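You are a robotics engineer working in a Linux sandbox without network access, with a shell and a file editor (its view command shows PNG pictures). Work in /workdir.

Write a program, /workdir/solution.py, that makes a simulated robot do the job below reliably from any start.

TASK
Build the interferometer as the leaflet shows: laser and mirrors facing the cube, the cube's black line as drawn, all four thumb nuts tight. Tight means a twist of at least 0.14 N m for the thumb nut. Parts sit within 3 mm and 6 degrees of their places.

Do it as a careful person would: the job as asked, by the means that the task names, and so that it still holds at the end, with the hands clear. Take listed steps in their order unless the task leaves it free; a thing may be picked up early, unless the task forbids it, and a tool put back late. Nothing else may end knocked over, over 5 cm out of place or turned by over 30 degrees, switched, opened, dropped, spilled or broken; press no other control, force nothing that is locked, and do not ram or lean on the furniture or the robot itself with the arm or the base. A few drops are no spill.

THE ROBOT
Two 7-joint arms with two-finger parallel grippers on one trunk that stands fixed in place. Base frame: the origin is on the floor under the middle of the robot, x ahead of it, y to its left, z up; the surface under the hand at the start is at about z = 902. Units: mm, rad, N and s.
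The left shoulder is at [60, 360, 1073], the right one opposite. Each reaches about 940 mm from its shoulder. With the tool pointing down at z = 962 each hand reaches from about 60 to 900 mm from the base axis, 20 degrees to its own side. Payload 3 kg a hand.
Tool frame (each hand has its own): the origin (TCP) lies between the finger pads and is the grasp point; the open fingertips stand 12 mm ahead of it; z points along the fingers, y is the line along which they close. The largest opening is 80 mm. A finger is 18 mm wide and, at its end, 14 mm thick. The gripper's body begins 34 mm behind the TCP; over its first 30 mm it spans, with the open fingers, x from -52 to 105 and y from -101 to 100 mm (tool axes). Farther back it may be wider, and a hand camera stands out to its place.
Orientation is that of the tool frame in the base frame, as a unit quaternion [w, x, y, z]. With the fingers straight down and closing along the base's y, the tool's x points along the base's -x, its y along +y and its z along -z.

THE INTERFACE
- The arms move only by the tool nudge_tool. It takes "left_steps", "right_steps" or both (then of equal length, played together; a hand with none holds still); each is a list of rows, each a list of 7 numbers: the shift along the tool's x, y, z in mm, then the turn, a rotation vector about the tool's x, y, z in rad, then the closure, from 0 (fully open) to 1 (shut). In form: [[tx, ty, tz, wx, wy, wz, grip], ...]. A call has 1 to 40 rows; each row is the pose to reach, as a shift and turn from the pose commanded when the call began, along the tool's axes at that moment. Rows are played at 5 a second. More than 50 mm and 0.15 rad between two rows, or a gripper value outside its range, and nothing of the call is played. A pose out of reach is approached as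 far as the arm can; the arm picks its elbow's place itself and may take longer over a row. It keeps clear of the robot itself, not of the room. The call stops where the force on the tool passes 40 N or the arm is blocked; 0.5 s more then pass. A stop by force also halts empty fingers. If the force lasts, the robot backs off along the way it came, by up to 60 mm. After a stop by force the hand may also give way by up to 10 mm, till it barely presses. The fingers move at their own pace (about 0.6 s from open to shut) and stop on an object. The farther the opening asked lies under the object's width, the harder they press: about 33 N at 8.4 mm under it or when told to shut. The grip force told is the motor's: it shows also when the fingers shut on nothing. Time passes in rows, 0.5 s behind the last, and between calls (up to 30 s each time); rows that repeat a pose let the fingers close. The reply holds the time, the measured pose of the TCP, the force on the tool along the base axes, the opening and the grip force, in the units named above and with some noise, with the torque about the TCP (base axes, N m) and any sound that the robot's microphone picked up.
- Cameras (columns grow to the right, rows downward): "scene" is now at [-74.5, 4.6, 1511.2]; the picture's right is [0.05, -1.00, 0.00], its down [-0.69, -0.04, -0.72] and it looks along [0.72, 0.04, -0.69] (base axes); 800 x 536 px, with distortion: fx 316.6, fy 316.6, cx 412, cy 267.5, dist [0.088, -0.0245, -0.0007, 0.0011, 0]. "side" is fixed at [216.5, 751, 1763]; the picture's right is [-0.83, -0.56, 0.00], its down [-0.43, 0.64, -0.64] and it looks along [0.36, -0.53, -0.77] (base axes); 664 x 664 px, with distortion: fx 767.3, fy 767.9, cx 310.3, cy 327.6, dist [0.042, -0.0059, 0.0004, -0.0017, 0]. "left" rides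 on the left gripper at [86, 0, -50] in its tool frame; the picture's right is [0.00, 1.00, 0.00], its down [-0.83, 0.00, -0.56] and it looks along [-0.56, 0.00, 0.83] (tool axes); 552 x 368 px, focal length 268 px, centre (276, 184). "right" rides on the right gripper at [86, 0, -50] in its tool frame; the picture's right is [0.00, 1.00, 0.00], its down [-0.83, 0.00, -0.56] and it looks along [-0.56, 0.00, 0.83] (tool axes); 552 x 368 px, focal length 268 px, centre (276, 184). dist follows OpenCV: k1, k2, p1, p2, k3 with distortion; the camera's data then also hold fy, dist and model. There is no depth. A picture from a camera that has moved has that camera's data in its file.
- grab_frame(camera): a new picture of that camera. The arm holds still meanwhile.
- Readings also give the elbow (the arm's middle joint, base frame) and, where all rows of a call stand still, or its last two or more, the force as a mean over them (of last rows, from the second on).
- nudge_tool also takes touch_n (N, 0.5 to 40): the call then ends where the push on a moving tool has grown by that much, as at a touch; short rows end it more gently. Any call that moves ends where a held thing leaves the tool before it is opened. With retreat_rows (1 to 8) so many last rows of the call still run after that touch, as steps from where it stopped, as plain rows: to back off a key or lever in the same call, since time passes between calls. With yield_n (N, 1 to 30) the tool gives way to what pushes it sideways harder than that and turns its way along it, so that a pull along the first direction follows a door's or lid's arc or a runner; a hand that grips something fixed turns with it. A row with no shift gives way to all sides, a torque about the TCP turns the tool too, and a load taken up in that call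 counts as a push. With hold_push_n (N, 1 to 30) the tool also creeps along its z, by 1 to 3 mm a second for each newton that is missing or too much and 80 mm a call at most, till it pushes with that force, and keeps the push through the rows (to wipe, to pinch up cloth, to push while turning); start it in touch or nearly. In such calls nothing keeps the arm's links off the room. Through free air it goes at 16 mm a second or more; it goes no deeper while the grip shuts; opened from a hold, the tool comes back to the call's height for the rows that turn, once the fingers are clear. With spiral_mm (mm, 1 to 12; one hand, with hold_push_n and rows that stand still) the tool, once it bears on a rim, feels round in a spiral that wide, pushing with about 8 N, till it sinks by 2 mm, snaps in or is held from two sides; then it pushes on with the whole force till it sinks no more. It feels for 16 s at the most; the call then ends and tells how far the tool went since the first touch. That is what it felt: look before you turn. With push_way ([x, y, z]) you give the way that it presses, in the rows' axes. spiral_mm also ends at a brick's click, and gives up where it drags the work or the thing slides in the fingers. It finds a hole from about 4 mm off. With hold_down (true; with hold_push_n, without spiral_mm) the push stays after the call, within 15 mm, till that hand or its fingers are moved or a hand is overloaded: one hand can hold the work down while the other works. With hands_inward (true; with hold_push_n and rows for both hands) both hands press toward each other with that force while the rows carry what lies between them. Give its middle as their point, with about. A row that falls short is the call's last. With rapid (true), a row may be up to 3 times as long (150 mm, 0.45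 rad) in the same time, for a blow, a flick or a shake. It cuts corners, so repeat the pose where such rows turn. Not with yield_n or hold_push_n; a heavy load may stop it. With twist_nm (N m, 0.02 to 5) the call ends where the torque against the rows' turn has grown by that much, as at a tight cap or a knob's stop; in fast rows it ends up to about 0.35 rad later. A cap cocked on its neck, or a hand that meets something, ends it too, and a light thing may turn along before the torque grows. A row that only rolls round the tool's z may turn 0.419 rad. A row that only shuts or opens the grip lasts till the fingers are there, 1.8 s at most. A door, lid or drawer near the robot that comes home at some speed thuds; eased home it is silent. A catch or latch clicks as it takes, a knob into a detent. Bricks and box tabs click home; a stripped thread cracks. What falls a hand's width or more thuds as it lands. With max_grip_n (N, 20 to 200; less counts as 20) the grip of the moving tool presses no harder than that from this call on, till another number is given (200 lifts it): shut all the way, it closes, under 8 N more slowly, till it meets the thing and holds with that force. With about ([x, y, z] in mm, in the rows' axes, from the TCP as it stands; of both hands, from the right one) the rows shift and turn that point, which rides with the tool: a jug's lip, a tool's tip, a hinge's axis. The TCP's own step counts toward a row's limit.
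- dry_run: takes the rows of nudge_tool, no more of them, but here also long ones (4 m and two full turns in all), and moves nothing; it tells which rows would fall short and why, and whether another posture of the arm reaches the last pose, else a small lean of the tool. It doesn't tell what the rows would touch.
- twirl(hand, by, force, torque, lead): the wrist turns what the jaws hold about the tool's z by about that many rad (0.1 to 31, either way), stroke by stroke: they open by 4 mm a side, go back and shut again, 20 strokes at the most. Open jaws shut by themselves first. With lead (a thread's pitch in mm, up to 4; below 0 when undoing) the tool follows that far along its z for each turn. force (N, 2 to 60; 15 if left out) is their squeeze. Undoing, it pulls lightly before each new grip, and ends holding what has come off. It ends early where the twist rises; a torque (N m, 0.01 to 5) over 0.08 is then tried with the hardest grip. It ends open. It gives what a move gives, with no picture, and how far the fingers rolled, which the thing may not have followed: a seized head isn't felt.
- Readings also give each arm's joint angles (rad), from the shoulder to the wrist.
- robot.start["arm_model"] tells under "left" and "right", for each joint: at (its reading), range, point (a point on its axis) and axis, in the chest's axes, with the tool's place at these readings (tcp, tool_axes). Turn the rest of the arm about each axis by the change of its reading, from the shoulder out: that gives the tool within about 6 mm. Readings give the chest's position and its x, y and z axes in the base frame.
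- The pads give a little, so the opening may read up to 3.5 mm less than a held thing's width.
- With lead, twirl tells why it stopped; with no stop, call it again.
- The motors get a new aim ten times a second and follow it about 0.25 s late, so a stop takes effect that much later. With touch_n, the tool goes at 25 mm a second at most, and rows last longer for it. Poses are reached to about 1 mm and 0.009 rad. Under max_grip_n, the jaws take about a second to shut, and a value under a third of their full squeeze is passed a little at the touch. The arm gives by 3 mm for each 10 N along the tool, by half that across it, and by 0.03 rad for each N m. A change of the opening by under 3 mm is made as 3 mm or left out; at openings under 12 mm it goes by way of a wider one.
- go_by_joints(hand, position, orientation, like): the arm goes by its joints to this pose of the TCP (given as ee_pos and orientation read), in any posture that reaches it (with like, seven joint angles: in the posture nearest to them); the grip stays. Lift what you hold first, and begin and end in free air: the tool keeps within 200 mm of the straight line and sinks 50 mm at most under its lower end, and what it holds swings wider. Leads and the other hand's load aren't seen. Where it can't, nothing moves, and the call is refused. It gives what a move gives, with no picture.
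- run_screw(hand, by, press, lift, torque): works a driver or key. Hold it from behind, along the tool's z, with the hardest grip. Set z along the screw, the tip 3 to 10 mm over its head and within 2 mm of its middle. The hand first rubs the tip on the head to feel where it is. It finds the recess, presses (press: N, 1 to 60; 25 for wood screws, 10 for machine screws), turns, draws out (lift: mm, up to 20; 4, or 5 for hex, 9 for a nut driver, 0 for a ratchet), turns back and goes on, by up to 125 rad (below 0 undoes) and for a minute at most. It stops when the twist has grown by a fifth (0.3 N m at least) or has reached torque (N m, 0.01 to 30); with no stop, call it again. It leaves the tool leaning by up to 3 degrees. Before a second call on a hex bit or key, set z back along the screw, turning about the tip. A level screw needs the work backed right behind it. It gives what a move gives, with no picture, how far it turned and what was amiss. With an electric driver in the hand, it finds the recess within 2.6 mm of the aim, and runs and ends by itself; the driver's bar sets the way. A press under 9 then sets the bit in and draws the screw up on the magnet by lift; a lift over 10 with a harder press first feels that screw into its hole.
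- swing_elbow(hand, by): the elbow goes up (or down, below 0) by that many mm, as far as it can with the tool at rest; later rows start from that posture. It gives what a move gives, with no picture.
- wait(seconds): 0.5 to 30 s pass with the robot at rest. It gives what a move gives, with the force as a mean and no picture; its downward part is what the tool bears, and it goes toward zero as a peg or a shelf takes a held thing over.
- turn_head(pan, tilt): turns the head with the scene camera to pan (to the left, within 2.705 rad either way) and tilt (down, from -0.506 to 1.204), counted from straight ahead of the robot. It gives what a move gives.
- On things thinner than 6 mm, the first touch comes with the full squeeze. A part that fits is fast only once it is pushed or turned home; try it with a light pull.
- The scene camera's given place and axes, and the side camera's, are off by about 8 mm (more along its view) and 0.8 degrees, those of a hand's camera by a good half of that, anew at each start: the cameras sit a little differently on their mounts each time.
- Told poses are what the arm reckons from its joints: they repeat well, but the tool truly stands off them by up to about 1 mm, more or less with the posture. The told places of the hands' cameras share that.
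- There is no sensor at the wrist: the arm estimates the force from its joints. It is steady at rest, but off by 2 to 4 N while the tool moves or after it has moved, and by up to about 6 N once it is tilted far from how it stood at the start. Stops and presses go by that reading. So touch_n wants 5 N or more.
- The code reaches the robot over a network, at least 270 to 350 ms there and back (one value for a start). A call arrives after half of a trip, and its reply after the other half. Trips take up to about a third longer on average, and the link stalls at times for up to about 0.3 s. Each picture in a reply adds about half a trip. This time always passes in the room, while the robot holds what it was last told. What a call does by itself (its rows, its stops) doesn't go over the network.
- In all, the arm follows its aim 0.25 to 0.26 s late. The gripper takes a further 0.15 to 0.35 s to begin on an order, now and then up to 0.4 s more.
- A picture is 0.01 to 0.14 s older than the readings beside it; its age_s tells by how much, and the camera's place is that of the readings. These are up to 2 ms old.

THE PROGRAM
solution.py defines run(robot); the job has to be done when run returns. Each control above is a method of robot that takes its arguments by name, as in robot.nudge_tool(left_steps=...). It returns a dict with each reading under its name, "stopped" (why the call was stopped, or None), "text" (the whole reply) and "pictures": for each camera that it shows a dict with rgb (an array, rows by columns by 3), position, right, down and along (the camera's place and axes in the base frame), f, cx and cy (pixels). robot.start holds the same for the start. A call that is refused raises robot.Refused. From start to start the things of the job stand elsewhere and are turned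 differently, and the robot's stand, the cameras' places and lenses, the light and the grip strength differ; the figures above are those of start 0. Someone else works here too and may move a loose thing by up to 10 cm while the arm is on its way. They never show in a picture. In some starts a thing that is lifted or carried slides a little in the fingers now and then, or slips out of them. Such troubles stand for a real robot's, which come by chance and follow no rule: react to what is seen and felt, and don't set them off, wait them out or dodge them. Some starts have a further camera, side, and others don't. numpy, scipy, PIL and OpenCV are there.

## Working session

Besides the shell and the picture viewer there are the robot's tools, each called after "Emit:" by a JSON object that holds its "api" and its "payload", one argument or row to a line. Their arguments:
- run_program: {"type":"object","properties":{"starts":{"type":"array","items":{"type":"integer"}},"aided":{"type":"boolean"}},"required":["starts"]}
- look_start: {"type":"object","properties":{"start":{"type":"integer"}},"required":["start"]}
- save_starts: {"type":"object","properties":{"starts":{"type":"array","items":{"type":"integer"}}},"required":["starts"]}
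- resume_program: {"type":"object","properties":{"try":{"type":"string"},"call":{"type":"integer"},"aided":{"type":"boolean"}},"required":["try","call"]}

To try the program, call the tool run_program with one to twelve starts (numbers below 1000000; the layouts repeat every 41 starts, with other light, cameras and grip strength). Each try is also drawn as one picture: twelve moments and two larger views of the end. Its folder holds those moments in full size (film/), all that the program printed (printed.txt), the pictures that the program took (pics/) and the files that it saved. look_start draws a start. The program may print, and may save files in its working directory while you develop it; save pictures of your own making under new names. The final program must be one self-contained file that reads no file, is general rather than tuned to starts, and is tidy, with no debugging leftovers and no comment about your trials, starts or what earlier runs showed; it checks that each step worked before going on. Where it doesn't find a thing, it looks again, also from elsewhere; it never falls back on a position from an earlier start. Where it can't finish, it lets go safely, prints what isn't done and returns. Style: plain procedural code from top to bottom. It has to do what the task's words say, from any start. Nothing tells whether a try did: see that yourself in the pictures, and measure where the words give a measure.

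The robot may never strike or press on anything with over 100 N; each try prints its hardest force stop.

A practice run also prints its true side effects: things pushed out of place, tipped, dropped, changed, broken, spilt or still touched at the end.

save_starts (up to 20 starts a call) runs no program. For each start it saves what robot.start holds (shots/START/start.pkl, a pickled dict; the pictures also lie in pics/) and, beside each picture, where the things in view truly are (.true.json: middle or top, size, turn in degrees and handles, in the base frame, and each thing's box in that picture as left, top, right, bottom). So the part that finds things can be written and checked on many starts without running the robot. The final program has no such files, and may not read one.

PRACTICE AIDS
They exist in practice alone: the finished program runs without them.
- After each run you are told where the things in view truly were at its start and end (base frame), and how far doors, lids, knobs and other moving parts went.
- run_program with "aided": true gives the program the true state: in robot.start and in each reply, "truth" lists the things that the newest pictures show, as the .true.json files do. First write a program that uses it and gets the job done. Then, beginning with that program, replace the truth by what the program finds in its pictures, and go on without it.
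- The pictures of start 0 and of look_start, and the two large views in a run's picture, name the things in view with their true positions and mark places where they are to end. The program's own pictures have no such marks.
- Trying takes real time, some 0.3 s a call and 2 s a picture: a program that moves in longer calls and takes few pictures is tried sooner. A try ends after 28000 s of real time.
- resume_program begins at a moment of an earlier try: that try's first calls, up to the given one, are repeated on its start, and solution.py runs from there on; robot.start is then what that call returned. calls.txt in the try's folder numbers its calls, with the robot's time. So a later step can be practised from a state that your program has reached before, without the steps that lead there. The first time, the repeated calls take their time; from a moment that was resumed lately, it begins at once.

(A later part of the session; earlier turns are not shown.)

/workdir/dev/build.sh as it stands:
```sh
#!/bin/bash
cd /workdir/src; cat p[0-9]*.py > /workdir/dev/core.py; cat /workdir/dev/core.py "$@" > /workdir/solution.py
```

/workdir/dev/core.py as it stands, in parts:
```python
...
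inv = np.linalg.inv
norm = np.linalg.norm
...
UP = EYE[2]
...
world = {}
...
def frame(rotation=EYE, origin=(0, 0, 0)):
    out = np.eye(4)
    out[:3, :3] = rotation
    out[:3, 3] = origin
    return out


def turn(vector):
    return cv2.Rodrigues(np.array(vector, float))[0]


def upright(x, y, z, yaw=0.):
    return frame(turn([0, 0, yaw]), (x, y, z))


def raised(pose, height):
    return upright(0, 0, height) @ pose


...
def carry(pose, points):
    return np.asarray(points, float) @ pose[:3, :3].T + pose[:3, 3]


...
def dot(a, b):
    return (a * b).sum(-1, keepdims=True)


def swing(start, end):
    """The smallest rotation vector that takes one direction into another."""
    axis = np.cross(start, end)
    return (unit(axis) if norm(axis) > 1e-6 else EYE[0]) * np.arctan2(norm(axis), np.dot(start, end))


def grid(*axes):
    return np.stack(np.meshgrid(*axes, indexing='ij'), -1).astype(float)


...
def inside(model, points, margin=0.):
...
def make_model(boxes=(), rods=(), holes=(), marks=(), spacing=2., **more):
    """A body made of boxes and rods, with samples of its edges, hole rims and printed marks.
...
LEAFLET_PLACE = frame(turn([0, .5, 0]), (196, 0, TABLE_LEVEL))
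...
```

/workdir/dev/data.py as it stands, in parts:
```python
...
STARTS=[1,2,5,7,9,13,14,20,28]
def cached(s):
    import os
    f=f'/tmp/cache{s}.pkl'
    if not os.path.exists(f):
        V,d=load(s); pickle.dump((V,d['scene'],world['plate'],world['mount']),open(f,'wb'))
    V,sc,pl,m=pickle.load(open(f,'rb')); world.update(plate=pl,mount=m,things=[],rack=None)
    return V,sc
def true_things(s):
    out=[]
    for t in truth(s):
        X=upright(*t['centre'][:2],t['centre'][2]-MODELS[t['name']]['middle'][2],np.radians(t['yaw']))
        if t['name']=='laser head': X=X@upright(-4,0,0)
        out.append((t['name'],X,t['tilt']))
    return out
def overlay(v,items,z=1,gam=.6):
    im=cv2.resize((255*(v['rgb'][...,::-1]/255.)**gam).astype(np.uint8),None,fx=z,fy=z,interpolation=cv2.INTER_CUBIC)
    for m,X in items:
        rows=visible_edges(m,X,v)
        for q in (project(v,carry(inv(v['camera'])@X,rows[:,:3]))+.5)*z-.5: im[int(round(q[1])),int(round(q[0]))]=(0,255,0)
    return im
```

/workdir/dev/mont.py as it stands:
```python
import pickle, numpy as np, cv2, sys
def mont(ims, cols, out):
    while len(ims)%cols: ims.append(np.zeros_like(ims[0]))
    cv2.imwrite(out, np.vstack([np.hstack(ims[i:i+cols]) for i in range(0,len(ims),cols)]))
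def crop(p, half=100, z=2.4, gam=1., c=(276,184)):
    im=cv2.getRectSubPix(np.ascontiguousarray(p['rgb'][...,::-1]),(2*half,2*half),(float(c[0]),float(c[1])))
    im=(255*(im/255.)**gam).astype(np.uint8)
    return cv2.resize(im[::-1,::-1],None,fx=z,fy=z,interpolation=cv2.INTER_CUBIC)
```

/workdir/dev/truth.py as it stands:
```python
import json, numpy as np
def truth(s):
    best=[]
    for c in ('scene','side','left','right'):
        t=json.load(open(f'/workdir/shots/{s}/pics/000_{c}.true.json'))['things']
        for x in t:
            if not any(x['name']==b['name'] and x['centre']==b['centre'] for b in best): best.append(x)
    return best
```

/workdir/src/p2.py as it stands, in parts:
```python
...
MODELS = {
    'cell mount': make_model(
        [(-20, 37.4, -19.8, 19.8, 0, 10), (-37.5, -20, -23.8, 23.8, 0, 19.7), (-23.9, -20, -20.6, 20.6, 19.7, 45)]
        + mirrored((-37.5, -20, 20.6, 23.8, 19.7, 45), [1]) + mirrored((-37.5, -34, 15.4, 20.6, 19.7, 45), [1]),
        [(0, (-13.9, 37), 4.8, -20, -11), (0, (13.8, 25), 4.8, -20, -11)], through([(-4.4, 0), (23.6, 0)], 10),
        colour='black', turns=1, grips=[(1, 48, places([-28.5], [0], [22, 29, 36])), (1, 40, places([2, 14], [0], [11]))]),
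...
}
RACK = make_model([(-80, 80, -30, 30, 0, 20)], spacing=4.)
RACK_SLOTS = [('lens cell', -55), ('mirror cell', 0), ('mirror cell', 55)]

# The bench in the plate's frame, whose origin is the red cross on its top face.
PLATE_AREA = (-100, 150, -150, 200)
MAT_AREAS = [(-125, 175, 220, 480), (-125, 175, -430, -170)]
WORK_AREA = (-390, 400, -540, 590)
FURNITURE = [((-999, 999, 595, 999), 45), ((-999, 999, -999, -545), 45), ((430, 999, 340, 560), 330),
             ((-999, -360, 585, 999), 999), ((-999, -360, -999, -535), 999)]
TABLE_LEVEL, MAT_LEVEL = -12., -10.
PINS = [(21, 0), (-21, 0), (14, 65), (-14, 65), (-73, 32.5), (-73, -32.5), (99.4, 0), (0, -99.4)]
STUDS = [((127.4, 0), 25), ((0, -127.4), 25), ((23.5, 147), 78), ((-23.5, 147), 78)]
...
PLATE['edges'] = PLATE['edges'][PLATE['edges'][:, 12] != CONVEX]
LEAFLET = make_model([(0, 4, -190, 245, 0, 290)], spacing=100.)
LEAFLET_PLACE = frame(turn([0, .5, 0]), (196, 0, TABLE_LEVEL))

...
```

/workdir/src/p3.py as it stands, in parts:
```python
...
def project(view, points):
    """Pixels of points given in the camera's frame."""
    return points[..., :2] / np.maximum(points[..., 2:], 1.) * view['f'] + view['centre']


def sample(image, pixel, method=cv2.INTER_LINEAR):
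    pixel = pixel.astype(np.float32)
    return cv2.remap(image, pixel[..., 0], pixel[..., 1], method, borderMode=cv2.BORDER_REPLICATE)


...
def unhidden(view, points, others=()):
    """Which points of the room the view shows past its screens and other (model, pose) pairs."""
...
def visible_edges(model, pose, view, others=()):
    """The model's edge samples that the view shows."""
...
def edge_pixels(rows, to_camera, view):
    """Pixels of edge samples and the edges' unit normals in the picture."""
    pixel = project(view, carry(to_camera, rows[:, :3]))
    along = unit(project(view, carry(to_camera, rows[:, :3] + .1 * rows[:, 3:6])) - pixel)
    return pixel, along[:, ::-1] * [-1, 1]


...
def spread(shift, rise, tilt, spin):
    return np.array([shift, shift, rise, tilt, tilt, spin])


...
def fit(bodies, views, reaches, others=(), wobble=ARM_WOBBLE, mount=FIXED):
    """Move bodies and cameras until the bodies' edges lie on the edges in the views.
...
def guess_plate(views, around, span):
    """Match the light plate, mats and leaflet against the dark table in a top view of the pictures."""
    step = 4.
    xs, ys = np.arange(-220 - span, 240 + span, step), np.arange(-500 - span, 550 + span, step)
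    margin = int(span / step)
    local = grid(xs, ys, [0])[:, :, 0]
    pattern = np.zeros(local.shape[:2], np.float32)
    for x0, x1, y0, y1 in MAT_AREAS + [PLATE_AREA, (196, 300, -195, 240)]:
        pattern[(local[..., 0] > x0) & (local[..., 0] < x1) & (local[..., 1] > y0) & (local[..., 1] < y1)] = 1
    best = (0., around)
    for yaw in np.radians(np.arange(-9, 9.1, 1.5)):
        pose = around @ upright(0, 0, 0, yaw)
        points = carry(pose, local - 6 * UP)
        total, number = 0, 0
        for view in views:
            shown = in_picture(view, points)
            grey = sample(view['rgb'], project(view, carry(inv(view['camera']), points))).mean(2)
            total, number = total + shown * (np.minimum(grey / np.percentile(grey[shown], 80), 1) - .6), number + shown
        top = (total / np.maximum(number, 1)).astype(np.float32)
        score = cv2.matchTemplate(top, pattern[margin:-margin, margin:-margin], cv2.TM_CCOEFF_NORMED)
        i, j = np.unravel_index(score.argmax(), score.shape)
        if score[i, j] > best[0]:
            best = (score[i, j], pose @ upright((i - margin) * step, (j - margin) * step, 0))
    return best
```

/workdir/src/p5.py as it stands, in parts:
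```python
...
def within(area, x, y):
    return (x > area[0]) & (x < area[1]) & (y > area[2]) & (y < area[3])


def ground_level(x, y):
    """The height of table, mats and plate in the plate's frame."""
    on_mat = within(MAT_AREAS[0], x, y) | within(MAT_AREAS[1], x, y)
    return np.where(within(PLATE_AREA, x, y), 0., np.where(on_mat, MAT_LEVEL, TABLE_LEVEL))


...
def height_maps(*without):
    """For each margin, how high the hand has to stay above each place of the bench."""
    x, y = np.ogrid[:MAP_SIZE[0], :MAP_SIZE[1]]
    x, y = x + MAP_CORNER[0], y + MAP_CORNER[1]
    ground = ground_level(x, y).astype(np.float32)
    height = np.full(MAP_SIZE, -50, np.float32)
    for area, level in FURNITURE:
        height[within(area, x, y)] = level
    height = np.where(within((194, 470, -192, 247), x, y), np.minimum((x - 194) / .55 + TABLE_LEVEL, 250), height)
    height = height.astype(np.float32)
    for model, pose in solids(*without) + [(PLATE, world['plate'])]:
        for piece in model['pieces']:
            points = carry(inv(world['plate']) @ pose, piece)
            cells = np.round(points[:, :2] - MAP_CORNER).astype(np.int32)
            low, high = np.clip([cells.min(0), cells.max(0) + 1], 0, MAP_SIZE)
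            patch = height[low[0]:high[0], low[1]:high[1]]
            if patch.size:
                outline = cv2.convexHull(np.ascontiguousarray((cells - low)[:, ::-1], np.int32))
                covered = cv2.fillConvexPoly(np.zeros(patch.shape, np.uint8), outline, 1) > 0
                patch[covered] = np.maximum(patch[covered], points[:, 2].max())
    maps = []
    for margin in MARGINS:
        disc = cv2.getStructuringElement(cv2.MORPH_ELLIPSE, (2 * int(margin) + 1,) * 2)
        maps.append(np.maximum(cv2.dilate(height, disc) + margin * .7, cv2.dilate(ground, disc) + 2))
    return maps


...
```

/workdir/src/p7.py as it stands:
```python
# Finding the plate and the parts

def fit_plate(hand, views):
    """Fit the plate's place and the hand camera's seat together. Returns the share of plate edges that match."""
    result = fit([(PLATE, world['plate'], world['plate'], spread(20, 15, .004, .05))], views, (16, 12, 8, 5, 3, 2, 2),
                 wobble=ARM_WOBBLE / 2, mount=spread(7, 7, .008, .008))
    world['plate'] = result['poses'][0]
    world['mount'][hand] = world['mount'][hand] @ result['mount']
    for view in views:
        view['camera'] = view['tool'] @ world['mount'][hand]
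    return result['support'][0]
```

```bash
cd /workdir/src; python - <<'E'
s=open('p2.py').read()
s=s.replace("MAT_AREAS = [(-125, 175, 220, 480), (-125, 175, -430, -170)]","MAT_AREAS = [(-125, 175, 220, 475), (-125, 175, -425, -170)]")
s=s.replace("WORK_AREA = (-390, 400, -540, 590)","WORK_AREA = (-385, 425, -537, 587)\nLEAFLET_AREA = (180, 385, -188, 238)\nPOSTS = [(-395, -360, 592, 627), (-395, -360, -577, -542)]")
i=s.index("FURNITURE"); j=s.index("TABLE_LEVEL, MAT")
s=s[:i]+"FURNITURE = [((-999, 999, 593, 999), 30), ((-999, 999, -999, -543), 30), ((440, 999, 360, 560), 200),\n             (POSTS[0], 999), (POSTS[1], 999)]\n"+s[j:]
s=s.replace("LEAFLET = make_model([(0, 4, -190, 245, 0, 290)], spacing=100.)\nLEAFLET_PLACE = frame(turn([0, .5, 0]), (196, 0, TABLE_LEVEL))","LEAFLET_LEAN = .52\nLEAFLET = make_model([(-2, 4, -190, 240, 0, 300)], spacing=100.)\nLEAFLET_PLACE = frame(turn([0, LEAFLET_LEAN, 0]), (181, 0, TABLE_LEVEL))")
s=s.replace("RACK = make_model([(-80, 80, -30, 30, 0, 20)], spacing=4.)\nRACK_SLOTS = [('lens cell', -55), ('mirror cell', 0), ('mirror cell', 55)]",
"""RACK_SLOTS = [('lens cell', -55), ('mirror cell', 0), ('mirror cell', 55)]
RACK = make_model([(-80, 80, -30, 30, 0, 20)], spacing=4.)
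FULL_RACK = make_model([(-80, 80, -30, 30, 0, 20)] + [(x - 4.5, x + 4.5, -20, 20, 20, 58) for _, x in RACK_SLOTS], spacing=3.)

# Colours as ranges of log(brightness / table's brightness), log(red / green) and log(green / blue).
COLOURS = {
    'red': [(-9, 9), (.62, 9), (-.2, .42)], 'orange': [(-9, 9), (.42, .85), (.45, 9)], 'brass': [(-9, 9), (.05, .4), (.4, 9)],
    'green': [(-9, 9), (-9, -.3), (.1, 9)], 'blue': [(-9, 9), (-9, -.15), (-9, -.22)], 'black': [(-9, 0), (-.25, .3), (-.25, .35)],
    'slate': [(.2, 1.6), (-.2, -.01), (-.15, .08)], 'white': [(.4, 9), (-.3, .15), (-.1, .28)],
}""")
open('p2.py','w').write(s)
s=open('p5.py').read()
s=s.replace("""    height = np.where(within((194, 470, -192, 247), x, y), np.minimum((x - 194) / .55 + TABLE_LEVEL, 250), height)
    height = height.astype(np.float32)
""","""    slope = np.minimum((x - LEAFLET_AREA[0]) / np.tan(LEAFLET_LEAN), 260) + TABLE_LEVEL
    height = np.where(within(LEAFLET_AREA, x, y), slope, height).astype(np.float32)
""")
open('p5.py','w').write(s)
s=open('p3.py').read()
s=s.replace("(196, 300, -195, 240)]","LEAFLET_AREA]")
open('p3.py','w').write(s)
E
cat >> p7.py <<'E'
def log_colour(rgb):
    logs = np.log(rgb.astype(np.float32) + 4)
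    return np.stack([np.log(rgb.mean(-1) + 4), logs[..., 0] - logs[..., 1], logs[..., 1] - logs[..., 2]], -1).astype(np.float32)


def table_brightness(view):
    """How bright the black table is in a picture, judged from whatever ground it shows."""
    if 'table' not in view:
        local = grid(np.arange(*WORK_AREA[:2], 9.), np.arange(*WORK_AREA[2:], 9.), [0]).reshape(-1, 3)
        local[:, 2] = ground_level(local[:, 0], local[:, 1])
        local = local[unhidden(view, carry(world['plate'], local))]
        pixel = project(view, carry(inv(view['camera']) @ world['plate'], local))
        grey = log_colour(sample(view['rgb'], pixel[None]))[0, :, 0] if len(local) else np.log([60.])
        view['table'] = np.median(grey - 1.2 * (local[:, 2] > TABLE_LEVEL)) if len(local) else grey[0]
    return view['table']


def has_colour(name, colours):
    """How well log colours (brightness counted from the table's) fit a named colour, from 0 to 1."""
    low, high = np.array(COLOURS[name]).T
    return np.clip(.5 + np.minimum(colours - low, high - colours) / [.3, .06, .08], 0, 1).min(-1)


def colour_share(model, pose, views, others=()):
    """The share of the model's body that has its colour in the views."""
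    points = grid(*[np.linspace(a + 1.5, b - 1.5, 7) for a, b in zip(model['corners'].min(0), model['corners'].max(0))])
    points = carry(pose, points.reshape(-1, 3)[inside(model, points.reshape(-1, 3), -1.)])
    shares = [[0.]]
    for view in views:
        pixel = project(view, carry(inv(view['camera']), points[unhidden(view, points, others)]))
        if len(pixel):
            colours = log_colour(sample(view['rgb'], pixel[None]))[0] - [table_brightness(view), 0, 0]
            shares.append(has_colour(model['colour'], colours))
    return np.concatenate(shares).mean()


def find_blobs(views, others=()):
    """Places where the ground looks covered by something unknown, the clearest first: (strength, place, colours)."""
    step = 3.
    local = grid(np.arange(*WORK_AREA[:2], step), np.arange(*WORK_AREA[2:], step), [0])[:, :, 0]
    local[..., 2] = level = ground_level(local[..., 0], local[..., 1])
    points = carry(world['plate'], local)
    patch = np.ones((3, 3), np.uint8)
    plain = cv2.dilate(level, patch) == cv2.erode(level, patch)
    plain &= ~within(LEAFLET_AREA, local[..., 0], local[..., 1])
    heat, weights, looks = np.zeros(level.shape), np.zeros(level.shape), []
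    for view in views:
        shown = unhidden(view, points.reshape(-1, 3), others).reshape(level.shape)
        shown = cv2.erode(shown.astype(np.uint8), patch, iterations=2) > 0
        top = sample(cv2.GaussianBlur(view['rgb'], (0, 0), 1), project(view, carry(inv(view['camera']), points)))
        colours = log_colour(cv2.medianBlur(top, 5))
        unlike = np.zeros(level.shape)
        for ground in (TABLE_LEVEL, MAT_LEVEL, 0):
            region = shown & plain & (level == ground)
            if region.sum() < 100:
                continue
            usual = np.median(colours[region], 0)
            for tolerance in (.45, .25):
                trust = (region * np.exp(-(((colours - usual) / [tolerance, .06, .08]) ** 2).sum(2))).astype(np.float32)
                smooth = cv2.blur(np.dstack([colours * trust[..., None], trust]), (35, 35))
                usual = (smooth[..., :3] + .01 * usual) / (smooth[..., 3:] + .01)
            unlike[region] = norm((colours - usual) / [.45, .12, .16], axis=2)[region]
        sight = view['camera'][:3, 3] - points
        weight = shown * plain * np.exp(-(norm(sight, axis=2) / 400) ** 2) * (sight[..., 2] > .4 * norm(sight, axis=2))
        heat += weight * np.minimum(unlike, 1.5) ** 2
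        weights += weight
        looks.append((weight, colours - [table_brightness(view), 0, 0]))
    heat = cv2.GaussianBlur(heat, (0, 0), 2) / (cv2.GaussianBlur(weights, (0, 0), 2) + .1)
    blobs = []
    for i, j in np.argwhere((heat == cv2.dilate(heat, np.ones((11, 11)))) & (heat > .2) & (weights > 0)):
        shares = {name: sum(weight[i, j] * has_colour(name, colours[i, j]) for weight, colours in looks) / weights[i, j]
                  for name in COLOURS}
        blobs.append((heat[i, j], points[i, j], shares))
    return sorted(blobs, key=lambda blob: -blob[0])


def edge_maps(view):
    """For eight directions, how clearly the picture has an edge across that direction near each pixel."""
    if 'edge maps' not in view:
        smooth = cv2.GaussianBlur(view['image'], (0, 0), .8)
        dx, dy = cv2.Sobel(smooth, -1, 1, 0) / 8, cv2.Sobel(smooth, -1, 0, 1) / 8
        slopes = np.array([norm(dx * np.cos(a) + dy * np.sin(a), axis=2) for a in np.arange(8) * np.pi / 8], np.float32)
        clear = np.maximum(slopes - 1.5 * np.roll(slopes, 4, 0), 0)
        layers = [cv2.GaussianBlur(cv2.dilate(layer / (layer + 3), np.ones((3, 3))), (0, 0), 1) for layer in clear]
        view['edge maps'] = np.array([layer - .5 * cv2.blur(layer, (21, 21)) for layer in layers], np.float16)
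    return view['edge maps']


def edge_scores(model, pose, shifts, views, others=()):
    """How well the model's edges meet edges in the views at each of the shifts from a pose."""
    total, count = np.zeros(len(shifts)), 20
    for view in views:
        rows = visible_edges(model, pose, view, others)
        rows = rows[::len(rows) // 80 + 1]
        to_camera = inv(view['camera'])
        normal = edge_pixels(rows, to_camera @ pose, view)[1]
        layer = np.round(np.arctan2(normal[:, 1], normal[:, 0]) * 8 / np.pi).astype(int) % 8
        pixel = project(view, carry(to_camera @ pose, rows[:, :3]) + (shifts @ to_camera[:3, :3].T)[:, None])
        column, row = [np.clip(pixel[..., k] + .5, 0, view['rgb'].shape[1 - k] - 1).astype(int) for k in (0, 1)]
        total += edge_maps(view)[layer, row, column].sum(1, dtype=float)
        count += len(rows)
    return total / count


def rests(model):
    """The rotations in which a part can lie on flat ground, upright first."""
    if 'rests' not in model:
        hull = ConvexHull(model['corners'])
        cells = grid(*[np.linspace(a, b, 25) for a, b in zip(hull.min_bound, hull.max_bound)]).reshape(-1, 3)
        centre = cells[inside(model, cells)].mean(0)
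        downs = [-UP]
        for *normal, offset in hull.equations:
            foot = centre - np.multiply(normal, np.dot(normal, centre) + offset)
            alike = [turn([0, 0, k * 2 * np.pi / model['turns']]) @ normal for k in range(model['turns'])]
            if (hull.equations[:, :3] @ foot + hull.equations[:, 3]).max() < 1e-6 and np.inner(alike, downs).max() < .98:
                downs.append(np.array(normal))
        model['rests'] = [turn(swing(down, -UP)) for down in downs]
    return model['rests']


def resting(model, rotation, place):
    """The pose of a turned model that stands on the ground with its middle over a place."""
    pose = frame(rotation, place - rotation @ model['middle'])
    local = carry(inv(world['plate']) @ pose, model['corners'])
    ground = ground_level(*carry(inv(world['plate']), place)[:2])
    return raised(pose, ground - local[:, 2].min())


def loose_body(model, pose, shift=4., rise=1., tilt=.04):
    middle = carry(pose, model['middle'])
    pivot = upright(middle[0], middle[1], carry(pose, model['corners'])[:, 2].min())
    return model, pose, pivot, spread(shift, rise, tilt, .15)


def nearest_views(views, place, count=4):
    shown = [view for view in views if unhidden(view, place + grid([-15, 15], [-15, 15], [15]).reshape(-1, 3)).sum() > 2]
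    return sorted(shown, key=lambda view: norm(view['camera'][:3, 3] - place))[:count]


def search(model, place, views, rotations, span=24., others=()):
    """The best pose of a model that rests near a place in one of the rotations. Returns its score and the pose."""
    shifts = grid(*[np.arange(-span, span + 1, 3.)] * 2, [0]).reshape(-1, 3)
    tries = []
    for rotation in rotations:
        period = 2 * np.pi / (model.get('turns', 1) if abs(rotation[2, 2]) > .99 else 1)
        for yaw in np.arange(0, period, min(4.5 / model['radius'], .27)):
            pose = resting(model, turn([0, 0, yaw]) @ rotation, place)
            scores = edge_scores(model, pose, shifts, views, others)
            tries.append((scores.max(), resting(model, pose[:3, :3], place + shifts[scores.argmax()])))
    best = (0., None)
    for _, pose in sorted(tries, key=lambda item: -item[0])[:3 + len(rotations)]:
        result = fit([loose_body(model, pose)], views, (4, 3, 2), others)
        score = result['support'][0]
        if 'colour' in model:
            score *= min(.4 + colour_share(model, result['poses'][0], views, others), 1)
        if score > best[0]:
            best = (score, result['poses'][0])
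    return best


E
cd ..; dev/build.sh; cat > dev/t8.py <<'E'
from data import *
import time
ims=[]
for s in STARTS:
    V,sc=cached(s); t0=time.time(); B=find_blobs(V); T=true_things(s); t1=time.time()
    line=[]; used=set()
    for n,X,tilt in T:
        c=carry(X,MODELS[n]['middle']); d=[norm((b[1]-c)[:2]) for b in B]; k=int(np.argmin(d))
        used|={i for i in range(len(B)) if d[i]<MODELS[n]['radius']+10}
        if n[-4:]=='cell' and n[0]=='m': continue
        sh=B[k][2]; col=MODELS[n]['colour']
        if d[k]>17 or B[k][0]<.7 or sh[col]<.5: line.append(f"{n} d{d[k]:.0f} h{B[k][0]:.2f} {col}={sh[col]:.1f} top={max(sh,key=sh.get)}")
    print(s,f'{t1-t0:.0f}s',len(B),'blobs;',' | '.join(line),'; false',[round(float(B[i][0]),2) for i in range(len(B)) if i not in used])
E
cd dev; python t8.py
```

```text
1 3s 102 blobs; cell mount d18 h2.01 black=1.0 top=black | cell mount d18 h2.09 black=1.0 top=black | lens cell d22 h1.12 blue=0.3 top=white | lens holder d18 h1.84 black=1.0 top=black | viewing screen d30 h2.11 white=1.0 top=white | laser riser d27 h0.85 slate=1.0 top=slate | clamp bridge d19 h2.04 orange=0.9 top=orange ; false [1.33, 1.28, 1.16, 1.15, 1.13, 1.12, 1.09, 1.07, 1.07, 1.07, 1.07, 1.04, 1.01, 1.0, 0.94, 0.93, 0.91, 0.91, 0.89, 0.86, 0.86, 0.81, 0.8, 0.7, 0.64, 0.64, 0.63, 0.62, 0.56, 0.53, 0.53, 0.49, 0.46, 0.43, 0.43, 0.41, 0.4, 0.37, 0.37, 0.36, 0.36, 0.35, 0.35, 0.34, 0.34, 0.33, 0.33, 0.33, 0.33, 0.32, 0.31, 0.31, 0.31, 0.31, 0.3, 0.3, 0.3, 0.28, 0.28, 0.28, 0.25, 0.25, 0.25, 0.24, 0.24, 0.24, 0.24, 0.23, 0.23, 0.23, 0.23, 0.22, 0.22, 0.21, 0.21, 0.21, 0.21, 0.21, 0.21, 0.21, 0.2, 0.2, 0.2]
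2 3s 83 blobs; cell mount d23 h1.79 black=1.0 top=black | cell mount d23 h2.02 black=1.0 top=black | lens cell d11 h1.05 blue=0.4 top=white | splitter cube d3 h0.58 white=1.0 top=white | viewing screen d8 h1.92 white=0.3 top=black | clamp bridge d19 h1.90 orange=0.8 top=orange ; false [1.3, 1.18, 1.17, 1.15, 1.14, 1.13, 1.08, 1.08, 1.0, 0.98, 0.98, 0.98, 0.97, 0.93, 0.9, 0.89, 0.87, 0.79, 0.79, 0.74, 0.69, 0.57, 0.57, 0.52, 0.51, 0.51, 0.51, 0.48, 0.47, 0.46, 0.44, 0.44, 0.44, 0.43, 0.42, 0.41, 0.41, 0.39, 0.35, 0.34, 0.31, 0.31, 0.3, 0.3, 0.3, 0.3, 0.27, 0.27, 0.27, 0.27, 0.26, 0.25, 0.24, 0.22, 0.22, 0.21, 0.21, 0.21, 0.21, 0.21, 0.2]
5 3s 92 blobs; cell mount d23 h1.82 black=1.0 top=black | lens cell d15 h0.95 blue=0.3 top=white | splitter cube d2 h0.40 white=1.0 top=white | laser riser d31 h1.24 slate=1.0 top=slate | clamp bridge d17 h2.07 orange=1.0 top=orange ; false [1.44, 1.41, 1.32, 1.3, 1.3, 1.29, 1.11, 1.1, 1.07, 1.05, 1.05, 1.02, 0.99, 0.99, 0.92, 0.9, 0.87, 0.87, 0.85, 0.84, 0.8, 0.76, 0.72, 0.7, 0.68, 0.68, 0.63, 0.63, 0.62, 0.61, 0.54, 0.53, 0.5, 0.48, 0.47, 0.47, 0.46, 0.45, 0.45, 0.45, 0.45, 0.43, 0.38, 0.37, 0.37, 0.36, 0.33, 0.32, 0.32, 0.31, 0.31, 0.29, 0.29, 0.27, 0.26, 0.26, 0.25, 0.25, 0.25, 0.24, 0.24, 0.24, 0.24, 0.23, 0.22, 0.22, 0.21, 0.21, 0.21, 0.2, 0.2, 0.2, 0.2]
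7 3s 85 blobs; cell mount d25 h1.59 black=1.0 top=black | cell mount d26 h2.05 black=0.9 top=black | lens cell d61 h1.84 blue=0.2 top=white | laser riser d25 h2.09 slate=1.0 top=white | clamp bridge d18 h2.04 orange=0.5 top=orange ; false [1.5, 1.37, 1.33, 1.31, 1.31, 1.3, 1.29, 1.26, 1.26, 1.25, 1.22, 1.18, 1.13, 1.13, 1.1, 0.97, 0.94, 0.91, 0.85, 0.83, 0.81, 0.72, 0.65, 0.54, 0.54, 0.52, 0.51, 0.46, 0.46, 0.44, 0.37, 0.37, 0.36, 0.36, 0.32, 0.32, 0.31, 0.3, 0.28, 0.28, 0.27, 0.27, 0.27, 0.26, 0.26, 0.25, 0.24, 0.24, 0.24, 0.23, 0.23, 0.22, 0.22, 0.22, 0.22, 0.22, 0.21, 0.21, 0.21, 0.2, 0.2, 0.2, 0.2, 0.2, 0.2, 0.2]
9 3s 82 blobs; cell mount d27 h1.28 black=1.0 top=black | cell mount d25 h1.30 black=1.0 top=black | lens cell d30 h1.27 blue=0.3 top=white | viewing screen d9 h1.83 white=0.3 top=black | laser riser d22 h2.10 slate=1.0 top=slate | laser head d19 h2.12 green=1.0 top=green | clamp bridge d19 h2.15 orange=1.0 top=orange ; false [1.22, 1.21, 1.2, 1.15, 1.11, 1.1, 0.97, 0.96, 0.93, 0.9, 0.87, 0.69, 0.64, 0.63, 0.58, 0.58, 0.58, 0.57, 0.55, 0.55, 0.5, 0.47, 0.47, 0.44, 0.44, 0.42, 0.41, 0.41, 0.41, 0.4, 0.37, 0.36, 0.36, 0.35, 0.35, 0.35, 0.34, 0.34, 0.34, 0.34, 0.34, 0.33, 0.33, 0.33, 0.32, 0.31, 0.31, 0.31, 0.29, 0.28, 0.28, 0.26, 0.25, 0.25, 0.25, 0.25, 0.24, 0.24, 0.24, 0.23, 0.21, 0.21, 0.2]
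13 3s 94 blobs; cell mount d27 h2.18 black=1.0 top=black | cell mount d21 h2.09 black=1.0 top=black | lens cell d60 h1.89 blue=0.2 top=white | viewing screen d24 h1.79 white=0.0 top=black | laser riser d30 h1.12 slate=0.9 top=slate | laser head d20 h2.12 green=1.0 top=green | clamp bridge d18 h2.06 orange=0.5 top=orange ; false [1.41, 1.23, 1.2, 1.12, 1.09, 1.07, 1.03, 0.99, 0.92, 0.84, 0.83, 0.8, 0.79, 0.75, 0.73, 0.71, 0.68, 0.68, 0.67, 0.62, 0.57, 0.55, 0.51, 0.48, 0.47, 0.44, 0.44, 0.43, 0.42, 0.42, 0.41, 0.4, 0.39, 0.38, 0.38, 0.37, 0.36, 0.36, 0.35, 0.35, 0.35, 0.34, 0.34, 0.34, 0.33, 0.32, 0.32, 0.31, 0.31, 0.3, 0.3, 0.29, 0.29, 0.29, 0.29, 0.28, 0.28, 0.27, 0.27, 0.27, 0.26, 0.25, 0.25, 0.25, 0.24, 0.24, 0.23, 0.23, 0.23, 0.23, 0.22, 0.21, 0.21, 0.21, 0.21, 0.2]
14 3s 101 blobs; cell mount d27 h1.72 black=1.0 top=black | lens cell d27 h1.54 blue=0.0 top=white | viewing screen d20 h1.91 white=0.0 top=black | laser riser d39 h1.47 slate=0.8 top=slate | clamp bridge d17 h1.87 orange=0.2 top=orange ; false [1.36, 1.31, 1.25, 1.2, 1.19, 1.17, 1.1, 1.09, 1.03, 1.03, 1.0, 0.92, 0.89, 0.88, 0.87, 0.87, 0.7, 0.65, 0.65, 0.64, 0.59, 0.58, 0.58, 0.56, 0.53, 0.5, 0.47, 0.45, 0.44, 0.42, 0.4, 0.4, 0.39, 0.39, 0.38, 0.38, 0.37, 0.37, 0.37, 0.36, 0.31, 0.31, 0.3, 0.29, 0.29, 0.29, 0.29, 0.29, 0.28, 0.28, 0.28, 0.27, 0.26, 0.26, 0.26, 0.26, 0.25, 0.25, 0.25, 0.24, 0.24, 0.23, 0.23, 0.23, 0.23, 0.22, 0.22, 0.22, 0.22, 0.21, 0.21, 0.21, 0.21, 0.21, 0.21, 0.21, 0.21, 0.2, 0.2, 0.2, 0.2]
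20 3s 85 blobs; cell mount d25 h2.12 black=1.0 top=black | lens cell d21 h1.13 blue=0.4 top=white | splitter cube d4 h1.40 white=0.3 top=slate | laser riser d22 h1.32 slate=1.0 top=slate | clamp bridge d18 h2.08 orange=1.0 top=orange ; false [1.97, 1.97, 1.34, 1.3, 1.23, 1.22, 1.21, 1.18, 1.18, 1.17, 0.96, 0.94, 0.91, 0.91, 0.89, 0.86, 0.86, 0.72, 0.7, 0.64, 0.61, 0.58, 0.58, 0.55, 0.53, 0.51, 0.5, 0.49, 0.47, 0.46, 0.45, 0.43, 0.42, 0.42, 0.41, 0.4, 0.38, 0.37, 0.36, 0.35, 0.34, 0.34, 0.32, 0.31, 0.3, 0.3, 0.3, 0.28, 0.27, 0.26, 0.26, 0.25, 0.23, 0.23, 0.22, 0.22, 0.22, 0.21, 0.21, 0.21, 0.21, 0.21, 0.21, 0.21, 0.21, 0.2]
28 3s 83 blobs; cell mount d27 h1.00 black=1.0 top=black | cell mount d21 h2.09 black=1.0 top=black | lens cell d15 h1.21 blue=0.2 top=white | lens holder d18 h2.09 black=1.0 top=black | viewing screen d20 h1.81 white=1.0 top=white | laser riser d24 h2.02 slate=1.0 top=white | laser head d22 h2.17 green=1.0 top=green | clamp bridge d18 h2.07 orange=0.7 top=orange | thumb nut d7 h1.90 brass=0.5 top=black ; false [1.79, 1.44, 1.4, 1.35, 1.32, 1.27, 1.27, 1.26, 1.24, 1.21, 1.19, 1.14, 1.1, 1.0, 0.99, 0.99, 0.98, 0.97, 0.95, 0.95, 0.94, 0.94, 0.92, 0.91, 0.89, 0.82, 0.78, 0.71, 0.69, 0.63, 0.59, 0.54, 0.54, 0.53, 0.53, 0.52, 0.49, 0.45, 0.4, 0.39, 0.37, 0.35, 0.34, 0.34, 0.34, 0.33, 0.28, 0.27, 0.26, 0.25, 0.25, 0.25, 0.25, 0.25, 0.24, 0.23, 0.23, 0.23, 0.22, 0.22, 0.21, 0.21, 0.21]
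```

```bash
cd /workdir/dev; cat > t9.py <<'E'
from data import *
import core, inspect
src=inspect.getsource(find_blobs).replace("    blobs = []","    world['heat']=heat; blobs = []")
exec(src,core.__dict__)
ims=[]
for s in (1,5,14,20):
    V,sc=cached(s); B=core.find_blobs(V)
    h=cv2.applyColorMap(np.clip(world['heat']*110,0,255).astype(np.uint8),cv2.COLORMAP_INFERNO)
    h=cv2.resize(h,None,fx=2,fy=2)
    for n,X,_ in true_things(s):
        P=carry(inv(world['plate'])@X,MODELS[n]['corners'])[:,:2]; q=((P-[WORK_AREA[0],WORK_AREA[2]])/1.5)[:,::-1].astype(np.int32)
        cv2.polylines(h,[cv2.convexHull(np.ascontiguousarray(q))],True,(0,255,0))
    ims.append(h[::-1,::-1])
mont(ims,2,'../v/a.png')
E
python t9.py
```

```text
(no output)
```

View /workdir/v/a.png

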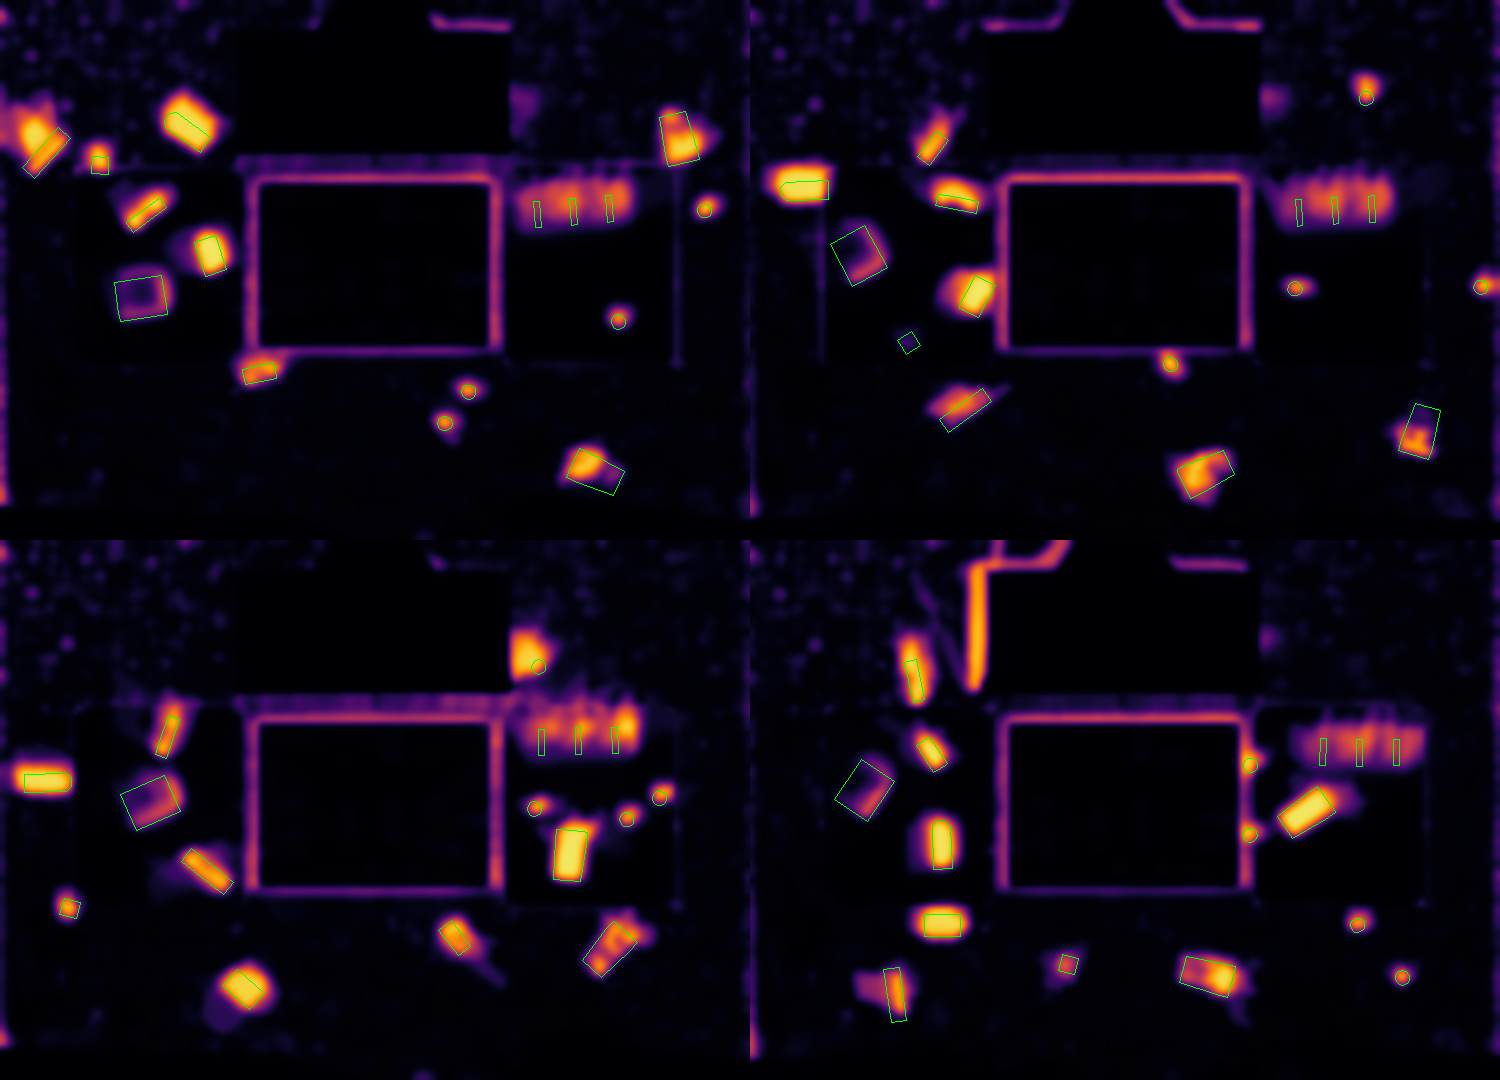

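```bash
cd /workdir/dev; cat > t9.py <<'E'
from data import *
ims=[]
L=make_model([(0,1,-185,235,0,297)],spacing=6.)
B=make_model([(0,200,-185,235,0,1)],spacing=6.)
for s in (20,7,28,5):
    V,sc=cached(s)
    S=[v for v in V if v['tag']=='survey']
    for v in (V[0],S[4],S[10]):
        v=dict(v,screens=v['screens'][:1])
        ims.append(overlay(v,[(L,world['plate']@LEAFLET_PLACE),(B,world['plate']@upright(183,0,-12))])[::-1,::-1])
mont(ims,3,'../v/a.png')
E
python t9.py
```

```text
(no output)
```

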